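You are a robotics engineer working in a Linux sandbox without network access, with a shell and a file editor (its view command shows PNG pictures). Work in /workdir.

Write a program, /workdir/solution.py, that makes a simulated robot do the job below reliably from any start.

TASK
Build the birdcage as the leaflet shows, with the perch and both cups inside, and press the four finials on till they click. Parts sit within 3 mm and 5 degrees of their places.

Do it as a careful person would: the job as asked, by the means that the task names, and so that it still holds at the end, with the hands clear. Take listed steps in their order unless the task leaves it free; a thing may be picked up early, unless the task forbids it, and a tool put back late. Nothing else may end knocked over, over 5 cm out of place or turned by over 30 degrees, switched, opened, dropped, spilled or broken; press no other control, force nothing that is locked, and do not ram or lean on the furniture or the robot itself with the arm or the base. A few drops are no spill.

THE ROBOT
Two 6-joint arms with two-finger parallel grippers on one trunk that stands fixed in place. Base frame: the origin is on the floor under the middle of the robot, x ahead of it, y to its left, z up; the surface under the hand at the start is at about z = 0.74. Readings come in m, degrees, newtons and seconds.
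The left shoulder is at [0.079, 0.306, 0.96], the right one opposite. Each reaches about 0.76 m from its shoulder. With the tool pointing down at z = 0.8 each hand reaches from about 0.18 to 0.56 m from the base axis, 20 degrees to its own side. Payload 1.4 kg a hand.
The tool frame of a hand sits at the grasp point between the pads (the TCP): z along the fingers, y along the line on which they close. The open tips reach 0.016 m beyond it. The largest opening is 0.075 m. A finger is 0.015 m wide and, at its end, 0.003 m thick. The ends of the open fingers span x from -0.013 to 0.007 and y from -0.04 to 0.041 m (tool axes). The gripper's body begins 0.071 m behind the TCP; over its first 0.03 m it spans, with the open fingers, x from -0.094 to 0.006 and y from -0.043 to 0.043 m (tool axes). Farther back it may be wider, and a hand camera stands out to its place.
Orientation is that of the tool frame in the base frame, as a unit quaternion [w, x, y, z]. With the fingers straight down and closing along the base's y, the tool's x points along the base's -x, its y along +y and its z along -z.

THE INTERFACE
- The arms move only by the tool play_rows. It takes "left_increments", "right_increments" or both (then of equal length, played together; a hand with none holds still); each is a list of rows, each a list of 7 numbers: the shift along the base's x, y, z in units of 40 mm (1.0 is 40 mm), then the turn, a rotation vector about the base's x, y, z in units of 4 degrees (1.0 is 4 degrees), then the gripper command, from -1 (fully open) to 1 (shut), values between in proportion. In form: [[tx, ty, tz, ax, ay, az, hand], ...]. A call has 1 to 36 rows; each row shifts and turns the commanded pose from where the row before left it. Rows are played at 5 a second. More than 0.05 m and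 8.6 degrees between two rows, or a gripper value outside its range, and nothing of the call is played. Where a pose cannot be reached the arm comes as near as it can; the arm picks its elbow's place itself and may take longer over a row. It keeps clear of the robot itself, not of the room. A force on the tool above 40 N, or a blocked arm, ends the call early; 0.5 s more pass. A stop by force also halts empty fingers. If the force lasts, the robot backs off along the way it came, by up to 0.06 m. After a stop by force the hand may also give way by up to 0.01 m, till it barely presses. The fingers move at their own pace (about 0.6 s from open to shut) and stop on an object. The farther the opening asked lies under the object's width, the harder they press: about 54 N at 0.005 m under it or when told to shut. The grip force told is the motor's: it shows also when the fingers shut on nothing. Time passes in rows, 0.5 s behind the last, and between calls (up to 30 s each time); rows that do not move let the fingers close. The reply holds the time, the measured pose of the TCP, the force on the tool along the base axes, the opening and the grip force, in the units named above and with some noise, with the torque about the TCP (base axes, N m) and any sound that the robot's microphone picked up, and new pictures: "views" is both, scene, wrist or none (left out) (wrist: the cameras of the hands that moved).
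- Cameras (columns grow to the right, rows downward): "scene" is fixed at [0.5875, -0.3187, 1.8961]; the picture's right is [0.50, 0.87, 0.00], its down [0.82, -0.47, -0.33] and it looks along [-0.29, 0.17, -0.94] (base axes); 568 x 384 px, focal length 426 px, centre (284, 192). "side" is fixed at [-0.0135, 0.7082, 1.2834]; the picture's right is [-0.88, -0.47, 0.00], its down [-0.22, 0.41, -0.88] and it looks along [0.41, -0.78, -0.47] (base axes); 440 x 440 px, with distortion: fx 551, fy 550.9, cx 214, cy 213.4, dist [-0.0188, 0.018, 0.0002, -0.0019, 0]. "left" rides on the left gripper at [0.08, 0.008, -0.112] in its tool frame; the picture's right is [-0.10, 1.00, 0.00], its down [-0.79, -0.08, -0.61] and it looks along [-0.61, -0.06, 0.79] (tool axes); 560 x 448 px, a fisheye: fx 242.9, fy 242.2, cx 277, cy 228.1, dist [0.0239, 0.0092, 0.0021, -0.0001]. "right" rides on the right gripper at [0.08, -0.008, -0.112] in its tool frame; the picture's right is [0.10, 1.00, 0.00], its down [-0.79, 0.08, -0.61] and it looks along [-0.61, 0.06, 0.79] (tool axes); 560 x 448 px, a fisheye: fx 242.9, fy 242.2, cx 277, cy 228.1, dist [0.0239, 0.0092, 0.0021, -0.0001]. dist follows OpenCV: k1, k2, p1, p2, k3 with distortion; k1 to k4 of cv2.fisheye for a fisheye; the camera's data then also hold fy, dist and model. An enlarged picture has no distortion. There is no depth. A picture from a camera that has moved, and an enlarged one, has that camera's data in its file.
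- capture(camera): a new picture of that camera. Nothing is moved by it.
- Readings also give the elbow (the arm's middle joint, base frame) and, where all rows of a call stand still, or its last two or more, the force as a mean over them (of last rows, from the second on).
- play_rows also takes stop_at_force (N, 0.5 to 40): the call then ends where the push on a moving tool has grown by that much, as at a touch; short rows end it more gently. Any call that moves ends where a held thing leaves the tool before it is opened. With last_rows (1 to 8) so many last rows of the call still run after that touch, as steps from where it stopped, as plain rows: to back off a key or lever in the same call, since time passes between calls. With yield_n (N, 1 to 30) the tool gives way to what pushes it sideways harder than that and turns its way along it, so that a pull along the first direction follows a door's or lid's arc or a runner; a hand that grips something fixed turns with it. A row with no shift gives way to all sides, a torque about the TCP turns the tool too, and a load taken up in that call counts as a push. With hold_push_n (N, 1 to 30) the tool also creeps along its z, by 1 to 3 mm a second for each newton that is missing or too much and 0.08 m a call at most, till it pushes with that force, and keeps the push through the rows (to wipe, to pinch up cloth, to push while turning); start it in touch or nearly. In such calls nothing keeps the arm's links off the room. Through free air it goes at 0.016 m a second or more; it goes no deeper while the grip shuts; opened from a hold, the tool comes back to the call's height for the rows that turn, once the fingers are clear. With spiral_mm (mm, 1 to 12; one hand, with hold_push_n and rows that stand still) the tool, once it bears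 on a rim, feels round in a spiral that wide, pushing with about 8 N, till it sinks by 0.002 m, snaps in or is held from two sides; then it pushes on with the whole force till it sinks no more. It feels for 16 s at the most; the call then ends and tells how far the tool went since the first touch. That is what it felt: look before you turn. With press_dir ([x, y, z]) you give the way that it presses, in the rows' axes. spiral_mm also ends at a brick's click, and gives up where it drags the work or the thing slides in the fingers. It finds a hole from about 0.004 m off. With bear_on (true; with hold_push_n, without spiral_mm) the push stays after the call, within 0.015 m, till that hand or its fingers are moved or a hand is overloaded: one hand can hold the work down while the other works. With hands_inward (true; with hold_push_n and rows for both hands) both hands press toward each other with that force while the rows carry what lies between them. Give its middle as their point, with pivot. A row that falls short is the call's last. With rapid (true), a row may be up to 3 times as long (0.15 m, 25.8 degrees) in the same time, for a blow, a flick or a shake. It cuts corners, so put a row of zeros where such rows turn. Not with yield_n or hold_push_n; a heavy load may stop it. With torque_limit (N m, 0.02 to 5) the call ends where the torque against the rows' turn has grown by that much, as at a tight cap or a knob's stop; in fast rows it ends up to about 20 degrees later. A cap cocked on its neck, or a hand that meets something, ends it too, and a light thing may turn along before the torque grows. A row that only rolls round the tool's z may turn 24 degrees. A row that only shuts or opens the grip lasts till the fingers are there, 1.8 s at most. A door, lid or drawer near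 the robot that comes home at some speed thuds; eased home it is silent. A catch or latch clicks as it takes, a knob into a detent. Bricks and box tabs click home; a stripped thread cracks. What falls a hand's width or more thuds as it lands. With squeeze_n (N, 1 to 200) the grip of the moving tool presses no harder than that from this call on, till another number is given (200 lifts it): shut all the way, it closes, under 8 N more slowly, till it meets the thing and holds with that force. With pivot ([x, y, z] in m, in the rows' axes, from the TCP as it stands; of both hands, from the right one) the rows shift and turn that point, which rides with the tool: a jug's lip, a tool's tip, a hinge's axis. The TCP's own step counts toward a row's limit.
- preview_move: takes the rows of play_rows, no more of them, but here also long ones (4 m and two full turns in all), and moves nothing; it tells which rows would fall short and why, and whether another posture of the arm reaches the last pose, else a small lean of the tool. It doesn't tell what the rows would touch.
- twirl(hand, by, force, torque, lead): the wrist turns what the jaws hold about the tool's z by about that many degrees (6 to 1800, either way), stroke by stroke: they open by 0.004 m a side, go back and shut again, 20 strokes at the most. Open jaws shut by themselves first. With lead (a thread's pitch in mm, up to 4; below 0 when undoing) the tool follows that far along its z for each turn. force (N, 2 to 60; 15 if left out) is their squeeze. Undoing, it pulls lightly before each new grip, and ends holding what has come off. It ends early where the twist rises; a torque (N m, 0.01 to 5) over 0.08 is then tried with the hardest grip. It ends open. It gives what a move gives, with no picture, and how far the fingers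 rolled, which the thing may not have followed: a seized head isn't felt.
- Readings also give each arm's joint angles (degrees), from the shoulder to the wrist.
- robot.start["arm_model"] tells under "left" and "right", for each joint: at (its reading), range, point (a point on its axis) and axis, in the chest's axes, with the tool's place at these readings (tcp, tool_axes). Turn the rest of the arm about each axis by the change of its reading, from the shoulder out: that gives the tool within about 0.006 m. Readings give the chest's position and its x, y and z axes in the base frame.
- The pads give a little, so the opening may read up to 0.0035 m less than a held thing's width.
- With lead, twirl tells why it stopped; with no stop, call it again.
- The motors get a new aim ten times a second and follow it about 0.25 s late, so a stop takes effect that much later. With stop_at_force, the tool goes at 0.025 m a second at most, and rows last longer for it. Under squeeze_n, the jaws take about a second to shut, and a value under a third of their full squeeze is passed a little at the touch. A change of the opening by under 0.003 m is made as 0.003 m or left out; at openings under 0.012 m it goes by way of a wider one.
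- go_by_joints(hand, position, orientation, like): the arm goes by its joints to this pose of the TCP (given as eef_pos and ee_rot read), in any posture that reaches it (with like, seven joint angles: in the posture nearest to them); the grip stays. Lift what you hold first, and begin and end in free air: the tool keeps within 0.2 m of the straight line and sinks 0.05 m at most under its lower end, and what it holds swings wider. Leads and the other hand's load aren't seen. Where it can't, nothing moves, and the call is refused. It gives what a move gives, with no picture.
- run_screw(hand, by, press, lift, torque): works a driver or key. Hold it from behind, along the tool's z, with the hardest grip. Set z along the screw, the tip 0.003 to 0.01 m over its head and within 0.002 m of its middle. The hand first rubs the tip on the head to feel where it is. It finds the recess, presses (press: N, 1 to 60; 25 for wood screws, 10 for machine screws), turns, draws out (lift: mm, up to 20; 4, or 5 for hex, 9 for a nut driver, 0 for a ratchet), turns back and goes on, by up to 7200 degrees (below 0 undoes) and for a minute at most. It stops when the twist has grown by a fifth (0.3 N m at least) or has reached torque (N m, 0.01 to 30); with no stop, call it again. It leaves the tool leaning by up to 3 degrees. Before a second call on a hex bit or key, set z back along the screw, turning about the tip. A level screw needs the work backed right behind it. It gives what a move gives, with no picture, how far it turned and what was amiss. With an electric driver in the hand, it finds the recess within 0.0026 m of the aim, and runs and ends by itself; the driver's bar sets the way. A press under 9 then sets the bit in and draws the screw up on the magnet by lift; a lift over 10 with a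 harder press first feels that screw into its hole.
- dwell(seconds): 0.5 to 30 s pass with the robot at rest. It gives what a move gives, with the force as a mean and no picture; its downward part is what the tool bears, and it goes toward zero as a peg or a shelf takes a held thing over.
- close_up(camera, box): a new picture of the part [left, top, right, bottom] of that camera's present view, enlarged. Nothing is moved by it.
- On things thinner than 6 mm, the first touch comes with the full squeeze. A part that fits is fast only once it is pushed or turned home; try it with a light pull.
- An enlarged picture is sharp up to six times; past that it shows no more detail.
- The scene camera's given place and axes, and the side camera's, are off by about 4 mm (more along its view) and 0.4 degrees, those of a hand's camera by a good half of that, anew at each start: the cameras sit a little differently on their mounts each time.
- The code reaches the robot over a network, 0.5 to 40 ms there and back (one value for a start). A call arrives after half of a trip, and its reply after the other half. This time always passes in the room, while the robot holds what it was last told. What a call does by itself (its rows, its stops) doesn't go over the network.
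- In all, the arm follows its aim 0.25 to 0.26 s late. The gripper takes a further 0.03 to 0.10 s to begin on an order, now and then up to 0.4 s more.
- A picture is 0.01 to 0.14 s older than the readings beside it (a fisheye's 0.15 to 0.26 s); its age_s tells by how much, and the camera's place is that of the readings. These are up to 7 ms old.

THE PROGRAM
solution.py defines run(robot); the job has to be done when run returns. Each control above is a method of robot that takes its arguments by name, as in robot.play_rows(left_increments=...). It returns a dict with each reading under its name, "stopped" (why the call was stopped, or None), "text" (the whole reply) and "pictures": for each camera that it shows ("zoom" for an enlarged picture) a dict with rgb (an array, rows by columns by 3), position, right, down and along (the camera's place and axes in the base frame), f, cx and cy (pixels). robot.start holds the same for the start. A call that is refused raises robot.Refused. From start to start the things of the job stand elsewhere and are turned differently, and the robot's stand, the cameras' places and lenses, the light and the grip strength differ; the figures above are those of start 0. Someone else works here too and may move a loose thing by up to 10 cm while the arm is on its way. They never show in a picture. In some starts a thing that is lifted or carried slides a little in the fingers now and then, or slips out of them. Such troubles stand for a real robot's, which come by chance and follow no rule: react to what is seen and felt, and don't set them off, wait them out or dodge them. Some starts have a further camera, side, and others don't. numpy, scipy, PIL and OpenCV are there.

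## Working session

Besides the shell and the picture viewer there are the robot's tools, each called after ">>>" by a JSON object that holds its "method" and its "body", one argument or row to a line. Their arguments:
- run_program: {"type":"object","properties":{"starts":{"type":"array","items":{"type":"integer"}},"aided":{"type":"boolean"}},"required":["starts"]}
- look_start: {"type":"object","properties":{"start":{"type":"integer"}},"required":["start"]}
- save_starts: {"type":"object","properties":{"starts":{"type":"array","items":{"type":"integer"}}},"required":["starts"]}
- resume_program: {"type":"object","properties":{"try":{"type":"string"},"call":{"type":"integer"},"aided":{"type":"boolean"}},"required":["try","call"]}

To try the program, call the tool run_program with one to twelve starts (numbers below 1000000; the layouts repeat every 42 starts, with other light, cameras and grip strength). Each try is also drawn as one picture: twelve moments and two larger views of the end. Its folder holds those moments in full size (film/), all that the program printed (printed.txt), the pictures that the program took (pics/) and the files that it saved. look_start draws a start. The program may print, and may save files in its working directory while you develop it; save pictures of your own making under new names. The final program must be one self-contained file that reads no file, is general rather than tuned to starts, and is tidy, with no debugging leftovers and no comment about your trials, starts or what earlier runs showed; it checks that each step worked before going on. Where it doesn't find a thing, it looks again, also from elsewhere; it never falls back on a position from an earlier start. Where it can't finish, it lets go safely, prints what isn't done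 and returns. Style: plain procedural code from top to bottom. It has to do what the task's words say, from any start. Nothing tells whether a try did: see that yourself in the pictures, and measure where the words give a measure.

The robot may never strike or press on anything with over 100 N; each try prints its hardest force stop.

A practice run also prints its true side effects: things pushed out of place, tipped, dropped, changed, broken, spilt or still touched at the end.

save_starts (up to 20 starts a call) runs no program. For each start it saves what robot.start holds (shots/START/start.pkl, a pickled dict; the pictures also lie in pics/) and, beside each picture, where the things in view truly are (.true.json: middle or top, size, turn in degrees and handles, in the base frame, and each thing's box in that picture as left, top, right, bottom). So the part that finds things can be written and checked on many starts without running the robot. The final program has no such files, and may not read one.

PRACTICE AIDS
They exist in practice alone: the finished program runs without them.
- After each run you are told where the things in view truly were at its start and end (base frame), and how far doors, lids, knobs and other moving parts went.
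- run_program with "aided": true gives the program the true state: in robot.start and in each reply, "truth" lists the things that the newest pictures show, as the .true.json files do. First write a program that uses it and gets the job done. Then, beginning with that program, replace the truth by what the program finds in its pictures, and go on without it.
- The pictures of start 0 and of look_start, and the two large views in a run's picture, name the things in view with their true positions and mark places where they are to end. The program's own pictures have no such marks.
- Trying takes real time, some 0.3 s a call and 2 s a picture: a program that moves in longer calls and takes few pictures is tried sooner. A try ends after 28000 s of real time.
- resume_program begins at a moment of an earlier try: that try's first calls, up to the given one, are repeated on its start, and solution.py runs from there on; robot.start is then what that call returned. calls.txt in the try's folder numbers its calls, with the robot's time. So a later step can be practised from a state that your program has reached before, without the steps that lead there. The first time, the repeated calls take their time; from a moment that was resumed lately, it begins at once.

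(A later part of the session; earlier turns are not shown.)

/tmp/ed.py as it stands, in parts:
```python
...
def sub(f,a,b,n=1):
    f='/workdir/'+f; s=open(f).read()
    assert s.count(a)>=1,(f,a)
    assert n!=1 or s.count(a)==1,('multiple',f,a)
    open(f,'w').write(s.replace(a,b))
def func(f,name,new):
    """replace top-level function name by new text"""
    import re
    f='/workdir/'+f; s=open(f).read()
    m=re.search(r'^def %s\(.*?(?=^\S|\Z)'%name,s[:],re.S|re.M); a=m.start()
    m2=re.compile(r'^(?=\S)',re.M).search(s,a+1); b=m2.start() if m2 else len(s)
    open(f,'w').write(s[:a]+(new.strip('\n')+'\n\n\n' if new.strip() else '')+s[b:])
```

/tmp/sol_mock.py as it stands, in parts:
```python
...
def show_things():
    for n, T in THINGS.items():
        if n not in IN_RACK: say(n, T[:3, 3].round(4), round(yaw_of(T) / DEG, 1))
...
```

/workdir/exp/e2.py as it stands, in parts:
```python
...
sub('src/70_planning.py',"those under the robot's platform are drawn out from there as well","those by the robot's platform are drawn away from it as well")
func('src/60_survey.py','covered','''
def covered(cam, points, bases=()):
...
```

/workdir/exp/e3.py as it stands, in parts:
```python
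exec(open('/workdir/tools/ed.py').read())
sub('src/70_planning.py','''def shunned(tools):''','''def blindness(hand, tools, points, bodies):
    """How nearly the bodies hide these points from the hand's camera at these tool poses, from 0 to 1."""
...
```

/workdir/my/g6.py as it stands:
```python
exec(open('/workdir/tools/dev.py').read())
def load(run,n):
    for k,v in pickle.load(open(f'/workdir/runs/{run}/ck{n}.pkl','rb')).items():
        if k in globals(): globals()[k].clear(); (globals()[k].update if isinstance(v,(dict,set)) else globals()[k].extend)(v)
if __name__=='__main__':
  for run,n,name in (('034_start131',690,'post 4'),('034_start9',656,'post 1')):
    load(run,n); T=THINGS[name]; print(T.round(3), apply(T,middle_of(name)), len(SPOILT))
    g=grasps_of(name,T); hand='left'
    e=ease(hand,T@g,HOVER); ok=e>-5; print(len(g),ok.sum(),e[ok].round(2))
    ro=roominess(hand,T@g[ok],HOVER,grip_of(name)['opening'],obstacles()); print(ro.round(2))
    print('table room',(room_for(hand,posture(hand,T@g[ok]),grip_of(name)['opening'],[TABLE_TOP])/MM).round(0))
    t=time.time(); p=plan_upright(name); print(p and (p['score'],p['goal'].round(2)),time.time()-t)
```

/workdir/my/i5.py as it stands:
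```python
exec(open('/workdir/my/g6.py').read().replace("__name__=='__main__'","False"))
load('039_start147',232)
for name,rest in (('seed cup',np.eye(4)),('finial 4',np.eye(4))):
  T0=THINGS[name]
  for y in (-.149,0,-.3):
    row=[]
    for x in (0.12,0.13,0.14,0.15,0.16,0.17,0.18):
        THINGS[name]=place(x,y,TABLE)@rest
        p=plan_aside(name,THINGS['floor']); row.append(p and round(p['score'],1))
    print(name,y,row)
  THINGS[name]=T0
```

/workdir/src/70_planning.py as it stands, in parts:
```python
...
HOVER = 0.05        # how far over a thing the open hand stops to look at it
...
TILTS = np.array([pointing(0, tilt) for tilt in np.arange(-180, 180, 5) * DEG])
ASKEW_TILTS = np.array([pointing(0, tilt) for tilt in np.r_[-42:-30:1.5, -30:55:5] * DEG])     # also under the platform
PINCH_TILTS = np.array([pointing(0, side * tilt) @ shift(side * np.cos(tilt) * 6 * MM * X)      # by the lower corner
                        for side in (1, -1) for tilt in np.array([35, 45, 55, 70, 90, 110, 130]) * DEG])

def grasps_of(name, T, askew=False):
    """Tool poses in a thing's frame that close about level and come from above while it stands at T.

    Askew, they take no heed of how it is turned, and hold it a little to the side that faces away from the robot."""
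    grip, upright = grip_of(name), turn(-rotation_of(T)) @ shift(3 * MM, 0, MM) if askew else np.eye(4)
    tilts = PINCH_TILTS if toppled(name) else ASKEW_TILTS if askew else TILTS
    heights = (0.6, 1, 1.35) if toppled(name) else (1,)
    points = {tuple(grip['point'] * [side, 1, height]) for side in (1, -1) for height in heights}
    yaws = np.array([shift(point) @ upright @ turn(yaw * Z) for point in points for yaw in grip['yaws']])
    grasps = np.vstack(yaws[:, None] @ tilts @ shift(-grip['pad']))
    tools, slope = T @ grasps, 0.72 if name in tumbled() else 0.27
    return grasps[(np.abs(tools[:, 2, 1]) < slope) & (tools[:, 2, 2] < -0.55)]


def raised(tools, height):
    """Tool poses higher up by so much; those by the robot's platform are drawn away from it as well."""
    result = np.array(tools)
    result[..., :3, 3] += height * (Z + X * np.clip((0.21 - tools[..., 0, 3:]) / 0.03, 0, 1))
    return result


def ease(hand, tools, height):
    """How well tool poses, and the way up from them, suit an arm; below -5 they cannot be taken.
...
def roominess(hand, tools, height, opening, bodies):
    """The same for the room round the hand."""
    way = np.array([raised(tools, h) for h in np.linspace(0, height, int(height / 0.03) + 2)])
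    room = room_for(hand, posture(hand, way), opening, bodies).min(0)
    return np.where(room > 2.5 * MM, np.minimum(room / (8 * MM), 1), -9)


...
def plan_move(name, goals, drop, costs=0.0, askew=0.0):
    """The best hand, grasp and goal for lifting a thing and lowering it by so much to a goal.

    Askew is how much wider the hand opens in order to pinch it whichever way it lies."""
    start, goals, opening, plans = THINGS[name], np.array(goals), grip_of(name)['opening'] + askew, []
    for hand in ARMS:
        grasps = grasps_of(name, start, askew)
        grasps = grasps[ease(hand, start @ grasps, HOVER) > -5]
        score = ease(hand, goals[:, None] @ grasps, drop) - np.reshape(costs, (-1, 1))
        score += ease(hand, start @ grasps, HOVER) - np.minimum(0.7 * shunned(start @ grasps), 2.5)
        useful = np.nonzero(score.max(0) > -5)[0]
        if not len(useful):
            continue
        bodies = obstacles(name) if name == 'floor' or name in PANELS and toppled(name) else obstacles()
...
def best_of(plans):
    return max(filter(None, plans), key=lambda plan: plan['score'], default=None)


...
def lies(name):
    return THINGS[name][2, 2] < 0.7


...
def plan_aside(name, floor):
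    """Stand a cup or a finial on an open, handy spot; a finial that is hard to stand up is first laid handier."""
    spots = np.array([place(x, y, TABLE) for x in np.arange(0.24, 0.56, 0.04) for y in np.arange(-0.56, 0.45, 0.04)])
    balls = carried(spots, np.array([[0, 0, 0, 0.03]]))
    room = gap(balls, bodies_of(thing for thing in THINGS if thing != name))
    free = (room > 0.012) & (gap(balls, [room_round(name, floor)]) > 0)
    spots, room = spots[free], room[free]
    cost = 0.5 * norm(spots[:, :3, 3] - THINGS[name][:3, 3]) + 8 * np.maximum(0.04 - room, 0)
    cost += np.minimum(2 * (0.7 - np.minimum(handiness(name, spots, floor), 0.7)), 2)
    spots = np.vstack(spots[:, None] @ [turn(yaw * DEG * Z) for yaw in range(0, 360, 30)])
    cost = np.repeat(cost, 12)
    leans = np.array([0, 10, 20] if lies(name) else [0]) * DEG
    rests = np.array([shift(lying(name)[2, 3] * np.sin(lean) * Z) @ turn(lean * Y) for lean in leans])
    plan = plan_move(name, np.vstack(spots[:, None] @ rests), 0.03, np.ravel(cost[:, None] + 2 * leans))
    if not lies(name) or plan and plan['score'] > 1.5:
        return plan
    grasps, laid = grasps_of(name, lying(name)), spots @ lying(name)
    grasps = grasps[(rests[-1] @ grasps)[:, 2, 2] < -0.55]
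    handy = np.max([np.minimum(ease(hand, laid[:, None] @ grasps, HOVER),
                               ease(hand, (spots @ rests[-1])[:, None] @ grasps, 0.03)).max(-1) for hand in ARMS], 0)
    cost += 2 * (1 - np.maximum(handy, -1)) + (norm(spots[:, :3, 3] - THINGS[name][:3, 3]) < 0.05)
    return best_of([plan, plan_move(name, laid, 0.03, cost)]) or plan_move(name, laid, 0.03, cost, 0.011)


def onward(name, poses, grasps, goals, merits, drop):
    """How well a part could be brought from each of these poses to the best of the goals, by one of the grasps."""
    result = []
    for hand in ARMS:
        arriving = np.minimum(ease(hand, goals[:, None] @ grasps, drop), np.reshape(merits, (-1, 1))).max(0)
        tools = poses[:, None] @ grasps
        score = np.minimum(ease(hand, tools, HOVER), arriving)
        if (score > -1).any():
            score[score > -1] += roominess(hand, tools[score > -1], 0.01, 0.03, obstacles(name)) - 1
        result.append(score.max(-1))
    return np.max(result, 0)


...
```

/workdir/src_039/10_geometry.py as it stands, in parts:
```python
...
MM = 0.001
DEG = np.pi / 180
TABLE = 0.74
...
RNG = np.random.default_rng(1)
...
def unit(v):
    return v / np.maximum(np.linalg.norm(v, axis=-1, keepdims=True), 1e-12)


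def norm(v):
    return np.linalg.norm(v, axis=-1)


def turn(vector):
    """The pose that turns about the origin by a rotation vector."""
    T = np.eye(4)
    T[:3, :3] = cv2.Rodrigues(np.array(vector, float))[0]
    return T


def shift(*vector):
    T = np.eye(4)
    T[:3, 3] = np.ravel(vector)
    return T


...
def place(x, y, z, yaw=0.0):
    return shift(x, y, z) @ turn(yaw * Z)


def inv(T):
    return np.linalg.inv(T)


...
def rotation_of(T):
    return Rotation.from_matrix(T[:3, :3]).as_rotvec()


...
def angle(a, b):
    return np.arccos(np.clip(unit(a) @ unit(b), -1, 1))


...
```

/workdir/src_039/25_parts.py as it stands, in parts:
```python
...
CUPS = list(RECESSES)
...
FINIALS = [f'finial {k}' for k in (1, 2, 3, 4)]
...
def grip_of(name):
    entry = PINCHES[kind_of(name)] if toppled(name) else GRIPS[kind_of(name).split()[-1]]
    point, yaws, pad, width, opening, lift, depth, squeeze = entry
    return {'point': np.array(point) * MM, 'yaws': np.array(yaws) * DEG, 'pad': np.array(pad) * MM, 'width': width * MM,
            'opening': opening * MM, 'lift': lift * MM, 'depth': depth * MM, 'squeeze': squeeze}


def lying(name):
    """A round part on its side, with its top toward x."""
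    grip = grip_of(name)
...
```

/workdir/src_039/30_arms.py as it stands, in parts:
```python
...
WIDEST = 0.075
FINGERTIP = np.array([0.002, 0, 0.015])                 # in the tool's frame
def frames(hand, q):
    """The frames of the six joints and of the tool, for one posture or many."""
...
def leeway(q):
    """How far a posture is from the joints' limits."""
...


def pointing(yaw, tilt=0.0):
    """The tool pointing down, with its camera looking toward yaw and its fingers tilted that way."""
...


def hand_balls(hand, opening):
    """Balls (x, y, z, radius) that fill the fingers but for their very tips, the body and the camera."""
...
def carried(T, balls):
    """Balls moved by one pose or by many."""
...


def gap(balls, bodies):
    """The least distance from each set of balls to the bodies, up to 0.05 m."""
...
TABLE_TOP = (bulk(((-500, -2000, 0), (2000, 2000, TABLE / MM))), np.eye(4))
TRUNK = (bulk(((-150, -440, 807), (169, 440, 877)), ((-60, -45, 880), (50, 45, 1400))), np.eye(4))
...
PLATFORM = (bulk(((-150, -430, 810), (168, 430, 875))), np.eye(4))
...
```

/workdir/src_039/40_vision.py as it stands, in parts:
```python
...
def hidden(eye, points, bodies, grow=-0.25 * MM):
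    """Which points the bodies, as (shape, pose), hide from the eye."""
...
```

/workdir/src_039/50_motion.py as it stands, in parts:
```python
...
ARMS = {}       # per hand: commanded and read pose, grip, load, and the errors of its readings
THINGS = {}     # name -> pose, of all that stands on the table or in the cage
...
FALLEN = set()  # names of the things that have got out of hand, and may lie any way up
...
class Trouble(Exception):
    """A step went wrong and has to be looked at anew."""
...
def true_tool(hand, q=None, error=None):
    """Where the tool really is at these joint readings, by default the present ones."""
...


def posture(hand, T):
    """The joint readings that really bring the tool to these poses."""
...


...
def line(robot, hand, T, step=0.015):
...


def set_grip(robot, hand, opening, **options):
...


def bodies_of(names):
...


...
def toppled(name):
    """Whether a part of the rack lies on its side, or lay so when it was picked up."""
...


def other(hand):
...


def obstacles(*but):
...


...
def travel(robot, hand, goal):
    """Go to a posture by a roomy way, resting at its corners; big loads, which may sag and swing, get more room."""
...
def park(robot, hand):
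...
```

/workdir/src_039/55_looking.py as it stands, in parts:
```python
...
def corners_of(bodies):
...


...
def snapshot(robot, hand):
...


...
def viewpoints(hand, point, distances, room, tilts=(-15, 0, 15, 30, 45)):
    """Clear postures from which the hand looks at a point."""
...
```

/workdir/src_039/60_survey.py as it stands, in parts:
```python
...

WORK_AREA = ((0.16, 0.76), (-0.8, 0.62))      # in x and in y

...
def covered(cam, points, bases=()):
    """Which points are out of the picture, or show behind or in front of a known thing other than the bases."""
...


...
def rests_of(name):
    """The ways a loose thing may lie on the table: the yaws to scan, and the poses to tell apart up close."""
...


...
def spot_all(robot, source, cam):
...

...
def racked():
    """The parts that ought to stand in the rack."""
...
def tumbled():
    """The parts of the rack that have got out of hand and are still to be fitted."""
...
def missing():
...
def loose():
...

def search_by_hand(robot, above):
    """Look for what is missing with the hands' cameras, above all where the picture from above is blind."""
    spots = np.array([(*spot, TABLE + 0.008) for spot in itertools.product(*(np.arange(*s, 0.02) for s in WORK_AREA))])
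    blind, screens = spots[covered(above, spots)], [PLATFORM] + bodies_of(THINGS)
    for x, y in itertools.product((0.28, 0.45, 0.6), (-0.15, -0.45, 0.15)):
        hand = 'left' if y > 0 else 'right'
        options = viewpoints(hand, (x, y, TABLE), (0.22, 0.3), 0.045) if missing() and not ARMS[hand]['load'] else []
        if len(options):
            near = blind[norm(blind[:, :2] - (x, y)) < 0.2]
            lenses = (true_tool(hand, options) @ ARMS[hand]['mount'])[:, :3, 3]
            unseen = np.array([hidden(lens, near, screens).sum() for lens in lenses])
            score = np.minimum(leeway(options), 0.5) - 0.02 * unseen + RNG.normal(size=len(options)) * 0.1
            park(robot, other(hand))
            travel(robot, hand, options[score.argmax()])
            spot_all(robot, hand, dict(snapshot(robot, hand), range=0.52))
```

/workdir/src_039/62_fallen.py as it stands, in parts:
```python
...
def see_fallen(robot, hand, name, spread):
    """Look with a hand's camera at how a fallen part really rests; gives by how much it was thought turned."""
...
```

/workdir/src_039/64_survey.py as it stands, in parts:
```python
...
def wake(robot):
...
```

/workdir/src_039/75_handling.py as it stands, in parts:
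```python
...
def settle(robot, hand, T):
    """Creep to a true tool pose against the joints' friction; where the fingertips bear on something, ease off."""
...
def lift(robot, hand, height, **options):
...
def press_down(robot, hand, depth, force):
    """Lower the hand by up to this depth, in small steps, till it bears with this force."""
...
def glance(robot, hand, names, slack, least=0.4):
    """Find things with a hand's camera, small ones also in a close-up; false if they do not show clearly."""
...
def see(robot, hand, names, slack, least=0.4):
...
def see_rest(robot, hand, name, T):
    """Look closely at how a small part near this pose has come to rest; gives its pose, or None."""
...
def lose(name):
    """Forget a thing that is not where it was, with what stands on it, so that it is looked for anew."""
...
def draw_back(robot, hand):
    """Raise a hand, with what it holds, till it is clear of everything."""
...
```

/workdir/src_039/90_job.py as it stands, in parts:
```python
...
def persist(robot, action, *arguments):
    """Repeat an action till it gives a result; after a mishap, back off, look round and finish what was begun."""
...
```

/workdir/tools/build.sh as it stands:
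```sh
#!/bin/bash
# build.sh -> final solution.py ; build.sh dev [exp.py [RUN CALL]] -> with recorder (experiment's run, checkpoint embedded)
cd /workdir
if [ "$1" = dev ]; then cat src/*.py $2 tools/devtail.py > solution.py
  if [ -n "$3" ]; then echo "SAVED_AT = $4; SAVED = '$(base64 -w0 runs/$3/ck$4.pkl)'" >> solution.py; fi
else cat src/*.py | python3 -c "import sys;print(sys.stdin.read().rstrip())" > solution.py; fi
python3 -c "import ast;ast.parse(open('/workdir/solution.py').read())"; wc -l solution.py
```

```bash
cd /workdir && cat > my/i6.py <<'EOF'
exec(open('/workdir/my/g6.py').read().replace("__name__=='__main__'","False"))
load('039_start147',232)
for h in ARMS: ARMS[h]['error']*=0
B=[TABLE_TOP,TRUNK]
P=[(a,t) for a in range(-90,91,15) for t in np.arange(-60,-20,1.5)]
G=np.array([pointing(a*DEG,t*DEG)@shift(-np.array([1,0,11])*MM) for a,t in P])
for op in (0.032,0.056):
 for y in (-0.3,-0.15,-0.08,0):
  for z in (9,13,23.5,28):
    for x in np.arange(0.10,0.21,0.002):
        tools=shift(x,y,TABLE+z*MM)@G
        e=ease('right',tools,HOVER); k=np.nonzero(e>-5)[0]
        if len(k):
            r=roominess('right',tools[k],HOVER,op,B)
            if r.max()>0: break
    i=k[r.argmax()]
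    print(op,y,z,round(x,3),P[i],(posture('right',tools[i])/DEG).round(),(posture('right',raised(tools[i],HOVER))/DEG).round())
EOF
python3 my/i6.py
```

```text
0.032 -0.3 9 0.166 (30, np.float64(-37.5)) [ 17.  42. 131.  44.  -8. -10.] [ 14.  37. 119.  61.  -9. -13.]
0.032 -0.3 13 0.142 (0, np.float64(-36.0)) [  0.  38. 136.  42.   0.   0.] [  0.  33. 124.  59.   0.   0.]
0.032 -0.3 23.5 0.138 (0, np.float64(-45.0)) [  0.  45. 130.  50.   0.   0.] [  0.  40. 118.  67.   0.   0.]
0.032 -0.3 28 0.142 (0, np.float64(-48.0)) [  0.  47. 127.  54.   0.   0.] [  0.  42. 115.  71.   0.   0.]
0.032 -0.15 9 0.166 (30, np.float64(-37.5)) [ 44.  50. 110.  57.   8.  11.] [38. 47. 98. 72.  5.  7.]
0.032 -0.15 13 0.138 (0, np.float64(-36.0)) [ 34.  41. 127.  43.  19.  29.] [ 29.  37. 115.  60.  17.  24.]
0.032 -0.15 23.5 0.138 (0, np.float64(-45.0)) [ 33.  47. 120.  53.  22.  24.] [ 28.  44. 108.  70.  19.  20.]
0.032 -0.15 28 0.142 (0, np.float64(-48.0)) [ 32.  50. 117.  57.  23.  22.] [ 27.  47. 105.  73.  20.  19.]
0.032 -0.08 9 0.166 (30, np.float64(-37.5)) [52. 57. 93. 65. 13. 18.] [46. 55. 81. 79. 10. 13.]
0.032 -0.08 13 0.138 (0, np.float64(-36.0)) [ 45.  45. 116.  46.  25.  39.] [ 39.  42. 104.  63.  22.  34.]
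0.032 -0.08 23.5 0.138 (0, np.float64(-45.0)) [ 43.  51. 109.  56.  29.  33.] [38. 49. 97. 73. 26. 29.]
0.032 -0.08 28 0.142 (0, np.float64(-48.0)) [ 42.  53. 106.  60.  30.  31.] [37. 51. 94. 77. 26. 27.]
0.032 0 9 0.166 (0, np.float64(-37.5)) [50. 57. 91. 58. 28. 44.] [45. 57. 77. 75. 26. 38.]
0.032 0 13 0.138 (0, np.float64(-36.0)) [54. 52. 99. 52. 28. 48.] [48. 51. 86. 68. 26. 42.]
0.032 0 23.5 0.138 (0, np.float64(-45.0)) [52. 58. 91. 62. 34. 42.] [46. 57. 79. 79. 31. 37.]
0.032 0 28 0.142 (0, np.float64(-48.0)) [51. 60. 88. 67. 35. 39.] [46. 60. 75. 83. 32. 34.]
0.056 -0.3 9 0.166 (30, np.float64(-37.5)) [ 17.  42. 131.  44.  -8. -10.] [ 14.  37. 119.  61.  -9. -13.]
0.056 -0.3 13 0.142 (0, np.float64(-36.0)) [  0.  38. 136.  42.   0.   0.] [  0.  33. 124.  59.   0.   0.]
0.056 -0.3 23.5 0.138 (0, np.float64(-45.0)) [  0.  45. 130.  50.   0.   0.] [  0.  40. 118.  67.   0.   0.]
0.056 -0.3 28 0.142 (0, np.float64(-48.0)) [  0.  47. 127.  54.   0.   0.] [  0.  42. 115.  71.   0.   0.]
0.056 -0.15 9 0.166 (30, np.float64(-37.5)) [ 44.  50. 110.  57.   8.  11.] [38. 47. 98. 72.  5.  7.]
0.056 -0.15 13 0.138 (0, np.float64(-36.0)) [ 34.  41. 127.  43.  19.  29.] [ 29.  37. 115.  60.  17.  24.]
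0.056 -0.15 23.5 0.138 (0, np.float64(-45.0)) [ 33.  47. 120.  53.  22.  24.] [ 28.  44. 108.  70.  19.  20.]
0.056 -0.15 28 0.142 (0, np.float64(-48.0)) [ 32.  50. 117.  57.  23.  22.] [ 27.  47. 105.  73.  20.  19.]
0.056 -0.08 9 0.166 (30, np.float64(-37.5)) [52. 57. 93. 65. 13. 18.] [46. 55. 81. 79. 10. 13.]
0.056 -0.08 13 0.138 (0, np.float64(-36.0)) [ 45.  45. 116.  46.  25.  39.] [ 39.  42. 104.  63.  22.  34.]
0.056 -0.08 23.5 0.138 (0, np.float64(-45.0)) [ 43.  51. 109.  56.  29.  33.] [38. 49. 97. 73. 26. 29.]
0.056 -0.08 28 0.142 (0, np.float64(-48.0)) [ 42.  53. 106.  60.  30.  31.] [37. 51. 94. 77. 26. 27.]
0.056 0 9 0.166 (0, np.float64(-37.5)) [50. 57. 91. 58. 28. 44.] [45. 57. 77. 75. 26. 38.]
0.056 0 13 0.138 (0, np.float64(-36.0)) [54. 52. 99. 52. 28. 48.] [48. 51. 86. 68. 26. 42.]
0.056 0 23.5 0.138 (0, np.float64(-45.0)) [52. 58. 91. 62. 34. 42.] [46. 57. 79. 79. 31. 37.]
0.056 0 28 0.142 (0, np.float64(-48.0)) [51. 60. 88. 67. 35. 39.] [46. 60. 75. 83. 32. 34.]
```

```bash
cd /workdir && python3 - <<'EOF'
exec(open('/workdir/tools/ed.py').read())
sub('src/60_survey.py',"WORK_AREA = ((0.16, 0.76), (-0.8, 0.62))","WORK_AREA = ((0.13, 0.76), (-0.8, 0.62))")
func('src/60_survey.py','search_by_hand','''def search_by_hand(robot, above):
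    """Look for what is missing with the hands' cameras, above all where the picture from above is blind.

    The second row of views is low, so that it shows what has got under the robot's platform."""
    spots = np.array([(*xy, TABLE + 0.008) for xy in itertools.product(*(np.arange(*s, 0.02) for s in WORK_AREA))])
    blind, screens = spots[covered(above, spots)], [PLATFORM] + bodies_of(THINGS)
    rows = (0.28, (0.22, 0.3)), (0.31, (0.08, 0.12)), (0.45, (0.22, 0.3)), (0.6, (0.22, 0.3))
    for (x, distances), y in itertools.product(rows, (-0.15, -0.45, 0.15)):
        hand = 'left' if y > 0 else 'right'
        options = viewpoints(hand, (x, y, TABLE), distances, 0.045) if missing() and not ARMS[hand]['load'] else []
        if len(options):
            near = blind[norm(blind[:, :2] - (x, y)) < 0.25]
            unseen = np.array([(hidden(T[:3, 3], near, screens) | (unit(near - T[:3, 3]) @ T[:3, 2] < 0.55)).sum()
                               for T in true_tool(hand, options) @ ARMS[hand]['mount']])
            score = np.minimum(leeway(options), 0.5) - 0.02 * unseen + RNG.normal(size=len(options)) * 0.1
            park(robot, other(hand))
            travel(robot, hand, options[score.argmax()])
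            spot_all(robot, hand, dict(snapshot(robot, hand), range=0.52))
''')
sub('src/70_planning.py','''ASKEW_TILTS = np.array([pointing(0, tilt) for tilt in np.r_[-42:-30:1.5, -30:55:5] * DEG])     # also under the platform
''','''ASKEW_TILTS = np.array([pointing(0, tilt) for tilt in np.r_[-45:-30:1.5, -30:55:5] * DEG])     # also under the platform
''')
func('src/70_planning.py','grasps_of','''def grasps_of(name, T, askew=0.0):
    """Tool poses in a thing's frame that close about level and come from above while it stands at T.

    Askew, they take no heed of how it is turned, and only nip it so far above the usual point, on its outer side."""
    grip, upright = grip_of(name), turn(-rotation_of(T)) @ shift(3 * MM, 0, askew) if askew else np.eye(4)
    tilts = PINCH_TILTS if toppled(name) else ASKEW_TILTS if askew else TILTS
    heights = (0.6, 1, 1.35) if toppled(name) else (1,)
    points = {tuple(grip['point'] * [side, 1, height]) for side in (1, -1) for height in heights}
    yaws = np.array([shift(point) @ upright @ turn(yaw * Z) for point in points for yaw in grip['yaws']])
    grasps = np.vstack(yaws[:, None] @ tilts @ shift(4 * MM * Z - FINGERTIP if askew else -grip['pad']))
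    tools, slope = T @ grasps, 0.72 if name in tumbled() else 0.27
    return grasps[(np.abs(tools[:, 2, 1]) < slope) & (tools[:, 2, 2] < -0.55)]
''')
EOF
grep -n "askew" src/*.py | cut -c1-170; sed -n 1,40p src/10_geometry.py; grep -n "def hidden" -A22 src/*.py | cut -d- -f3- | cut -c1-150
```

```text
src/70_planning.py:11:def grasps_of(name, T, askew=0.0):
src/70_planning.py:15:    grip, upright = grip_of(name), turn(-rotation_of(T)) @ shift(3 * MM, 0, askew) if askew else np.eye(4)
src/70_planning.py:16:    tilts = PINCH_TILTS if toppled(name) else ASKEW_TILTS if askew else TILTS
src/70_planning.py:20:    grasps = np.vstack(yaws[:, None] @ tilts @ shift(4 * MM * Z - FINGERTIP if askew else -grip['pad']))
src/70_planning.py:63:def plan_move(name, goals, drop, costs=0.0, askew=0.0):
src/70_planning.py:67:    start, goals, opening, plans = THINGS[name], np.array(goals), grip_of(name)['opening'] + askew, []
src/70_planning.py:69:        grasps = grasps_of(name, start, askew)
src/70_planning.py:89:                              'goal': goals[goal[k]], 'askew': askew})
src/75_handling.py:119:    arm['grip'] = 1 - 2 * (grip['opening'] + plan['askew']) / WIDEST
src/75_handling.py:144:    if abs(arm['opening'] - grip['width'] + MM) > 3.5 * MM + plan['askew']:
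src/75_handling.py:145:        set_grip(robot, hand, grip['opening'] + plan['askew'], squeeze_n=200)
"""Build the birdcage of the leaflet with two arms, guided by models fitted to the pictures."""
import contextlib
import itertools

import cv2
import numpy as np
from scipy.spatial import ConvexHull
from scipy.spatial.transform import Rotation

MM = 0.001
DEG = np.pi / 180
TABLE = 0.74
X, Y, Z = np.eye(3)
RNG = np.random.default_rng(1)


# ---------------------------------------------------------------- geometry

def unit(v):
    return v / np.maximum(np.linalg.norm(v, axis=-1, keepdims=True), 1e-12)


def norm(v):
    return np.linalg.norm(v, axis=-1)


def turn(vector):
    """The pose that turns about the origin by a rotation vector."""
    T = np.eye(4)
    T[:3, :3] = cv2.Rodrigues(np.array(vector, float))[0]
    return T


def shift(*vector):
    T = np.eye(4)
    T[:3, 3] = np.ravel(vector)
    return T


def about(point, vector):

    """Which points the bodies, as (shape, pose), hide from the eye."""
    result = np.zeros(len(points), bool)
    for part, T in bodies:
        back = inv(T)
        start = apply(back, eye)
        way = apply(back, points) - start
        length2 = (way * way).sum(1)
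        for s in part['solids']:
            to = s['middle'] - start
            along = np.clip(way @ to / length2, 0, 1)
            near = np.nonzero((norm(along[:, None] * way - to) < s['radius'] + abs(grow)) & ~result)[0]
            if len(near):
                height = s['planes'][:, :3] @ start + s['planes'][:, 3] - grow - part.get('blur', 0)
                rate = way[near] @ s['planes'][:, :3].T
                t = -height / np.where(np.abs(rate) < 1e-12, 1e-12, rate)
                first = np.where(rate < 0, t, 0).max(1)
                last = np.where(rate >= 0, t, 1).min(1)
                result[near] = (first < last) & (first < 1) & (first > 0)
    return result


def outline_points(eye, part, T):
```

```bash
cd /workdir && python3 - <<'EOF'
exec(open('/workdir/tools/ed.py').read())
sub('src/70_planning.py','''    Askew is how much wider the hand opens in order to pinch it whichever way it lies."""
    start, goals, opening, plans = THINGS[name], np.array(goals), grip_of(name)['opening'] + askew, []
''','''    To nip it askew, whichever way it lies, the hand opens wider."""
    start, goals, wider, plans = THINGS[name], np.array(goals), 0.011 * bool(askew), []
    opening = grip_of(name)['opening'] + wider
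''')
sub('src/70_planning.py',"'askew': askew})","'wider': wider})")
s=open('src/70_planning.py').read()
a=s.index("    if not lies(name) or plan and plan['score'] > 1.5:"); b=s.index("def onward(")
s=s[:a]+'''    if lies(name) and not (plan and plan['score'] > 1.5):
        grasps, stood, spots = grasps_of(name, lying(name)), spots @ rests[-1], spots @ lying(name)
        grasps = grasps[(rests[-1] @ grasps)[:, 2, 2] < -0.55]
        handy = np.max([np.minimum(ease(hand, spots[:, None] @ grasps, HOVER),
                                   ease(hand, stood[:, None] @ grasps, 0.03)).max(-1) for hand in ARMS], 0)
        cost += 2 * (1 - np.maximum(handy, -1)) + (norm(stood[:, :3, 3] - THINGS[name][:3, 3]) < 0.05)
        plan = best_of([plan, plan_move(name, spots, 0.03, cost)])
    return plan or plan_move(name, spots, 0.03, cost, MM) or plan_move(name, spots, 0.03, cost, 4 * MM)


'''+s[b:]
open('src/70_planning.py','w').write(s)
func('src/75_handling.py','take','''def close_in(robot, hand, name, grasp):
    """From over a thing, come nearly down to its grasp, looking at it before and after."""
    if name in loose() and len(rests_of(name)[1]) > 1:
        expected = THINGS.pop(name)
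        seen = see_rest(robot, hand, name, expected)
        if seen is not None:
            THINGS[name] = seen
        if seen is None or angle(seen[:3, 2], expected[:3, 2]) > 20 * DEG:
            raise Trouble(f'the {name} does not lie as it seemed')
    if name not in tumbled():
        see(robot, hand, [name] + [n for n in ['rack', *racked()] if name in racked() and n != name], 2.5)
    elif see_fallen(robot, hand, name, 5) > 15 * DEG:
        raise Trouble(f'the {name} does not lie as it seemed')
    line(robot, hand, raised(THINGS[name] @ grasp, 0.022))
    if name in tumbled():
        see_fallen(robot, hand, name, 1.5)
    elif name in CUPS + FINIALS:        # from so near, a glossy rim may not show; the grip tells whether it is there
        glance(robot, hand, [name], 1.0)
    else:
        see(robot, hand, [name], 1.0, 0.25 if name in racked() else 0.4)


def take(robot, plan):
    """Come down on a thing, grip it and lift it. What the platform hides is taken where it was last seen."""
    name, hand, grasp = plan['name'], plan['hand'], plan['grasp']
    arm, grip = ARMS[hand], grip_of(name)
    park(robot, other(hand))
    arm['grip'] = 1 - 2 * (grip['opening'] + plan['wider']) / WIDEST
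    travel(robot, hand, posture(hand, raised(THINGS[name] @ grasp, HOVER)))
    if hidden((true_tool(hand) @ arm['mount'])[:3, 3], corners_of(bodies_of([name])), [PLATFORM]).mean() < 0.3:
        close_in(robot, hand, name, grasp)
    line(robot, hand, THINGS[name] @ grasp, 0.01)
    settle(robot, hand, THINGS[name] @ grasp)
    press_down(robot, hand, 0.002 * toppled(name), 4)
    held = inv(true_tool(hand)) @ THINGS[name]
    set_grip(robot, hand, 0, squeeze_n=grip['squeeze'])
    if abs(arm['opening'] - grip['width'] + MM) > 3.5 * MM + plan['wider']:
        set_grip(robot, hand, grip['opening'] + plan['wider'], squeeze_n=200)
        lift(robot, hand, HOVER)
        lose(name)
    arm['gripped'] = shift((held - inv(grasp))[:3, 3] * [1, 0, 1]) @ inv(grasp)
    arm['load'] = (name, arm['gripped'])
    arm['plan'] = dict(plan, start=THINGS.pop(name), tries=0)
    if lift(robot, hand, grip['lift']):
        raise Trouble(f'the {name} does not lift')
    if name in FALLEN:
        draw_back(robot, hand)
''')
EOF
diff <(cat src_039/*) <(cat src/*) | grep -c . ; sed -i 's/for x in (0.12,0.13,0.14,0.15,0.16,0.17,0.18)/for x in (0.13,0.135,0.14,0.15,0.16,0.17,0.18)/; s/(.finial 4.,np.eye(4))):/("finial 4",np.eye(4)),("finial 4",place(0,0,0,1)@lying("finial"))):/; s/round(p\[.score.\],1)/(round(float(p["score"]),1),p["wider"])/' my/i5.py; time python3 my/i5.py
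```

```text
109
seed cup -0.149 [None, None, (2.2, 0.011), (2.6, 0.011), (2.7, 0.0), (2.8, 0.0), (2.8, 0.0)]
seed cup 0 [None, None, None, (2.5, 0.011), (2.7, 0.0), (3.2, 0.0), (3.3, 0.0)]
seed cup -0.3 [None, (1.9, 0.011), (2.2, 0.011), (2.2, 0.0), (2.4, 0.0), (2.7, 0.0), (2.9, 0.0)]
finial 4 -0.149 [None, None, None, None, None, (1.8, 0.011), (1.9, 0.0)]
finial 4 0 [None, None, None, None, None, None, None]
finial 4 -0.3 [None, None, None, None, (1.7, 0.011), (1.9, 0.0), (2.3, 0.0)]
finial 4 -0.149 [None, None, None, None, None, (1.0, 0.011), (1.3, 0.0)]
finial 4 0 [None, None, None, None, None, None, None]
finial 4 -0.3 [None, None, None, None, (1.0, 0.011), (1.5, 0.011), (1.3, 0.0)]
real	6m32.757s
user	2m58.380s
sys	2m26.074s
```

```bash
cd /workdir && cat > my/i7.py <<'EOF'
exec(open('/workdir/my/g6.py').read().replace("__name__=='__main__'","False"))
import resource
load('039_start147',232)
name='finial 4'
print(ARMS['right']['error'][:6]/DEG, ARMS['right']['error'][6:9]/MM)
for x in (0.25,0.15):
    t=time.time(); THINGS[name]=place(x,-.3,TABLE,1)@lying(name)
    p=plan_aside(name,THINGS['floor']); print(p and p['score'],time.time()-t,resource.getrusage(0).ru_maxrss/1e3)
T=THINGS[name]
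for askew in (MM,4*MM):
    g=grasps_of(name,T,askew); g=g[ease('right',T@g,HOVER)>-5]; tools=T@g; q=posture('right',tools); B=hand_balls('right',.043)
    tru=gap(carried(tools,B),[TRUNK,TABLE_TOP]); rd=gap(carried(frames('right',q)[-1],B),[TRUNK]); k=np.argsort(-tru)[:4]
    print(tru[k]/MM,rd[k]/MM,roominess('right',tools[k],HOVER,.043,obstacles()),(frames('right',q[k[0]])[-1]-tools[k[0]])[:3,3]/MM)
EOF
python3 my/i7.py
```

```text
[-2.1773  0.7501  1.233   2.2946  3.944   0.778 ] [16.775   5.1139  2.323 ]
2.6324196162752393 3.7857682704925537 231.172
None 3.230952739715576 237.288
[-0.2827 -0.2827 -0.2827 -0.2995] [-10.5516 -11.452  -12.3308 -11.5874] [-9. -9. -9. -9.] [14.4349 -9.9858 -9.8494]
[2.7173 2.7005 2.5818 2.5818] [-8.3899 -8.5274 -7.656  -9.3781] [-9. -9. -9. -9.] [ 12.6965 -13.4214 -10.5814]
```

```bash
cd /workdir && cat > exp/cups.py <<'EOF'
def run(robot):
    wake(robot)
    persist(robot, add_one, CUPS)
    show_things()
EOF
tools/build.sh dev exp/cups.py 039_start147 232; python3 - <<'EOF'
import pickle
print(pickle.load(open('/workdir/runs/039_start147/ck232.pkl','rb'))['NOTES'])
EOF
```

```text
2495 solution.py
{'label': 'seed cup'}
```

>>> {"method": "resume_program", "body": {
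  "try": "039_start147",
  "call": 232
}}

```text
start 147: the program ran to its end; ended at 513 s after 118 calls; force stops 0; side effects: none; picture: runs/040_start147/film.png
truly, at the start (base frame, m): cage floor middle [0.437, 0.073, 0.752], turned -40.0 degrees; grooved post middle [0.387, 0.471, 0.829], turned -90.0 degrees; grooved post middle [0.443, 0.471, 0.829], turned -90.0 degrees; grooved post middle [0.387, 0.419, 0.829], turned -90.0 degrees; grooved post middle [0.443, 0.419, 0.829], turned -90.0 degrees; perch middle [0.3, 0.435, 0.787], turned -90.0 degrees; seed cup middle [0.227, -0.082, 0.756], turned -72.0 degrees; water cup middle [0.341, -0.112, 0.756], turned 112.0 degrees; short panel middle [0.405, 0.359, 0.81], turned 0.0 degrees; short panel middle [0.405, 0.313, 0.81], turned 0.0 degrees; long plain panel middle [0.405, 0.267, 0.81], turned 0.0 degrees; door panel middle [0.405, 0.221, 0.81], turned 0.0 degrees; cage roof middle [0.444, -0.4, 0.78], turned -93.0 degrees; finial middle [0.274, 0.029, 0.749], turned 87.0 degrees; finial middle [0.509, -0.218, 0.749], turned -44.0 degrees; finial middle [0.215, 0.063, 0.749], turned 59.0 degrees
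truly, at the end (base frame, m): cage floor middle [0.323, 0.057, 0.752], turned -180.0 degrees; grooved post middle [0.387, 0.471, 0.829], turned -90.0 degrees; grooved post middle [0.443, 0.471, 0.829], turned -90.0 degrees; grooved post middle [0.387, 0.419, 0.829], turned -90.0 degrees; grooved post middle [0.443, 0.419, 0.829], turned -90.0 degrees; perch middle [0.3, 0.435, 0.787], turned -90.0 degrees; seed cup middle [0.374, 0.084, 0.772], turned -167.0 degrees; water cup middle [0.274, 0.084, 0.772], turned -172.0 degrees; short panel middle [0.405, 0.359, 0.81], turned 0.0 degrees; short panel middle [0.405, 0.313, 0.81], turned 0.0 degrees; long plain panel middle [0.405, 0.267, 0.81], turned 0.0 degrees; door panel middle [0.405, 0.221, 0.81], turned 0.0 degrees; cage roof middle [0.444, -0.4, 0.78], turned -93.0 degrees; finial middle [0.565, 0.425, 0.752], turned 48.0 degrees; finial middle [0.452, -0.206, 0.752], turned -131.0 degrees; finial middle [0.246, -0.161, 0.752], turned 59.0 degrees
clock 513.1 calls 350 cpu 33
```

```bash
cd /workdir && grep -vE "PATH|CHECKPOINT" runs/040_start147/dev.txt | cut -c1-150 | head -60
```

```text
   0.0 #232 TAKE seed cup right 3.54 [ 58.  35. 112.  39.  -4.  -5.]>[ 62.  58.  64.  54. -13. -91.] to [368.  90. 756.]/90
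 371.9 #238   fit 1 locate<glance ['seed cup'] x2 share 0.08 n 324 [2.1 4.8 0.4] [0.1 0.1 0.2]
 371.9 #238   fit 2 locate<glance ['seed cup'] x2 share 0.07 n 243 [23.1  8.   1.6] [ 0.3  0.  -1.9]
 371.9 #238   fit 3 locate<glance ['seed cup'] x2 share 0.07 n 251 [13.8 31.3  3.6] [0.9 0.5 5.8]
 371.9 #238   fit 4 locate<glance ['seed cup'] x2 share 0.06 n 259 [26.7 22.2  1.7] [0.6 0.3 1.1]
 371.9 #238 TROUBLE the seed cup is not where it was
 379.0 #242   fit 5 examine<forget_moved ['roof'] x1 share 0.86 n 467 [ 0.4 -0.4 -1.2] [0.  0.  0.1]
 379.0 #243   fit 6 examine<forget_moved ['water cup'] x1 share 0.65 n 165 [ 0.7 -0.5 -3.1] [ 0.  0. -0.]
 379.0 #244   fit 7 examine<forget_moved ['finial'] x1 share 0.66 n 95 [ 2.  -4.3 -5.7] [ 0.   0.  -2.2]
 379.0 #245   fit 8 examine<forget_moved ['finial'] x1 share 0.54 n 92 [ 0.3 -8.1 -1.1] [ 0.   0.  -2.3]
 379.0 #246   fit 9 examine<forget_moved ['finial'] x1 share 0.51 n 80 [ 6.2  3.9 -4.9] [0.  0.  2.6]
 379.0 #247   fit 10 examine<forget_moved ['finial'] x1 share 0.34 n 78 [ 6.2 16.1  0.5] [0.  0.  1.6]
 379.0 #248   fit 11 examine<spot ['seed cup'] x1 share 0.15 n 47 [-8.6  4.2 -0.1] [ 0.   0.  -0.1]
 379.0 #249   fit 12 examine<spot ['seed cup'] x1 share 0.12 n 126 [ 5.9 -1.4  0.1] [0.  0.  0.1]
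 379.0 #250   fit 13 examine<spot ['seed cup'] x1 share 0.11 n 95 [8.5 2.6 0.3] [ 0.  0. -0.]
 379.0 #251   fit 14 examine<spot ['seed cup'] x1 share 0.21 n 90 [ 2.1 -0.2 -0.6] [ 0.   0.  -0.1]
 393.2 #254   fit 15 examine<spot ['seed cup'] x1 share 0.10 n 165 [ 3.  -2.4 -0.3] [ 0.   0.  -0.2]
 393.2 #255   fit 16 examine<spot ['seed cup'] x1 share 0.12 n 152 [-6.  -1.2  2.8] [ 0.   0.  -4.9]
 393.2 #256   fit 17 examine<spot ['seed cup'] x1 share 0.66 n 73 [-1.7 -1.3 -0.2] [0.  0.  0.1]
 393.2 #256 TAKE seed cup right 2.24 [ 37.  38. 125.  42.  15.  29.]>[ -1.  48. 105.  55.  11.  22.] to [ 280. -240.  740.]/-30
 416.9 #260    SHUT 0.034 [-0.1 -0.7  0.5]
 418.8 #261 held 0.034 [ 0.6  0.9 -1.8]
 423.4 #265   fit 18 seen<see_load ['seed cup'] x1 share 0.45 n 126 [-3.1  1.9  1.5] [ 0.1  0.1 -0. ]
 423.4 #265   fit 19 seen<<genexpr> ['seed cup'] x1 share 0.61 n 126 [-4.6  2.9  3.3] [ 1.8  2.9 -0.1]
 423.4 #265   fit 20 seen<<genexpr> ['seed cup'] x1 share 0.42 n 140 [-0.5  0.7  1. ] [-3.7 -6.6 -0.2]
 423.4 #265 SLID seed cup [-4.6  2.9  3.3] [ 1.8  2.9 -0.1]
 427.4 #268 LETGO seed cup [-3.   1.4  1.3] [ 0.3  0.9 -0.2] [-2.  -1.1  3.5]
 429.9 #272   fit 21 examine<see_rest ['seed cup'] x1 share 0.92 n 128 [-1.2  0.6  4.2] [ 0.   0.  -0.1]
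 429.9 #272 REST seed cup ('[-1.2  0.7  0. ] [ 0.   0.  -0.1]', 'stands')
 429.9 #272 TAKE seed cup right 3.99 [ 16.  10. 148.  11.   9. -61.]>[ 54.  54.  69.  41. -12.  35.] to [368.  90. 756.]/-90
 435.1 #275   fit 22 locate<glance ['seed cup'] x2 share 0.79 n 314 [3.3 0.9 0.6] [0.3 0.4 0.4]
 436.8 #278   fit 23 locate<glance ['seed cup'] x2 share 0.70 n 306 [-0.7 -2.1  0.6] [0.  0.2 0.1]
 441.0 #281    SHUT 0.035 [-0.5  0.1 -0.5]
 442.8 #282 held 0.035 [-1.7 -0.1 -1.8]
 449.0 #286   fit 24 locate<see_cage ['floor'] x1 share 0.97 n 256 [-1.4  1.6  2.3] [ 0.1  0.3 -0. ]
 449.0 #286   fit 25 seen<see_load ['seed cup'] x1 share 0.81 n 113 [0.3 0.1 0.6] [-0.1  0.2  0. ]
 458.8 #296 TOUCH [ 0.4 -7.5 -0.8] [0.  0.2 0.2] F [ 0.7  3.1 11.9]
 458.8 #297   fit 26 locate<see_cage ['floor'] x1 share 0.96 n 238 [-0.5 -2.  -0.4] [-0.   0.1 -0.1]
 458.8 #299   fit 27 locate<see_cage ['floor'] x2 share 0.94 n 253 [-0.  0.  0.] [-0.  0.  0.]
 458.8 #299   fit 28 seen<see_load ['seed cup'] x2 share 0.82 n 196 [-0.  -0.   0.1] [-0.3  0.2  0. ]
 458.8 #299 miss [-0.02 -5.59 -0.  ]  [-0.  -5.6 -0. ] [-0.2  0.2  0.3] F [ 0.7  3.1 11.9]
 464.4 #303 IN [ 1.5  0.  -6.7] [ 0.  -0.1 -0.2] F [-0.1  0.3  3.8]
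 465.3 #304 LETGO seed cup [1.  0.4 0.8] [ 0.   0.  -0.1] [1.2 1.3 8.2]
 468.9 #308   fit 29 locate<see_cage ['floor'] x1 share 0.78 n 423 [0.5 1.4 1.7] [0.1 0.  0. ]
 468.9 #308   fit 30 check_seat<g ['seed cup'] x1 share 0.79 n 128 [ 0.5 -0.7  0.5] [ 0.  -0.1  0. ]
 468.9 #308 SITS seed cup
 468.9 #308 TAKE water cup right 4.00 [ 35.  29. 118.  23. -10.  47.]>[64. 45. 84. 37. -3.  1.] to [268.  90. 756.]/75
 474.9 #313   fit 31 locate<glance ['water cup'] x2 share 0.68 n 328 [-5.2 -2.9 -0.1] [-0.   0.5 -0.2]
 476.9 #316   fit 32 locate<glance ['water cup'] x2 share 0.70 n 310 [-2.   0.8 -0.1] [-0.   0.1 -0. ]
 481.2 #319    SHUT 0.035 [-0.6  0.2  0.4]
 483.0 #320 held 0.035 [ 0.2 -0.5 -1.9]
 488.6 #324   fit 33 locate<see_cage ['floor'] x1 share 0.75 n 489 [-0.6  2.1  1.8] [0.4 0.1 0.2]
 488.6 #324   fit 34 seen<see_load ['water cup'] x1 share 0.56 n 115 [0.7 1.4 1.2] [ 0.  -0.2  0. ]
 488.6 #324   fit 35 seen<<genexpr> ['water cup'] x1 share 0.56 n 116 [1.  1.6 0.9] [ 0.  -0.5  0. ]
 488.6 #324   fit 36 seen<<genexpr> ['water cup'] x1 share 0.56 n 116 [1.  1.6 0.9] [ 0.  -0.4  0. ]
 498.8 #334 TOUCH [-5.8  4.1 -2. ] [-0.  -0.2 -0. ] F [-0.1 -2.6 10.2]
 498.8 #335   fit 37 locate<see_cage ['floor'] x1 share 0.72 n 466 [-0.9 -0.9 -1.3] [ 0.1  0.1 -0. ]
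 498.8 #337   fit 38 locate<see_cage ['floor'] x2 share 0.72 n 481 [ 0.  -0.  -0.1] [ 0. -0.  0.]
 498.8 #337   fit 39 seen<see_load ['water cup'] x2 share 0.66 n 195 [-0.4 -0.4 -0.1] [-0.3  0.3  0. ]
 498.8 #337 miss [-5.78  4.13  0.  ]  [-5.8  4.1  0.1] [-0.4  0.1  0. ] F [-0.1 -2.6 10.2]
```

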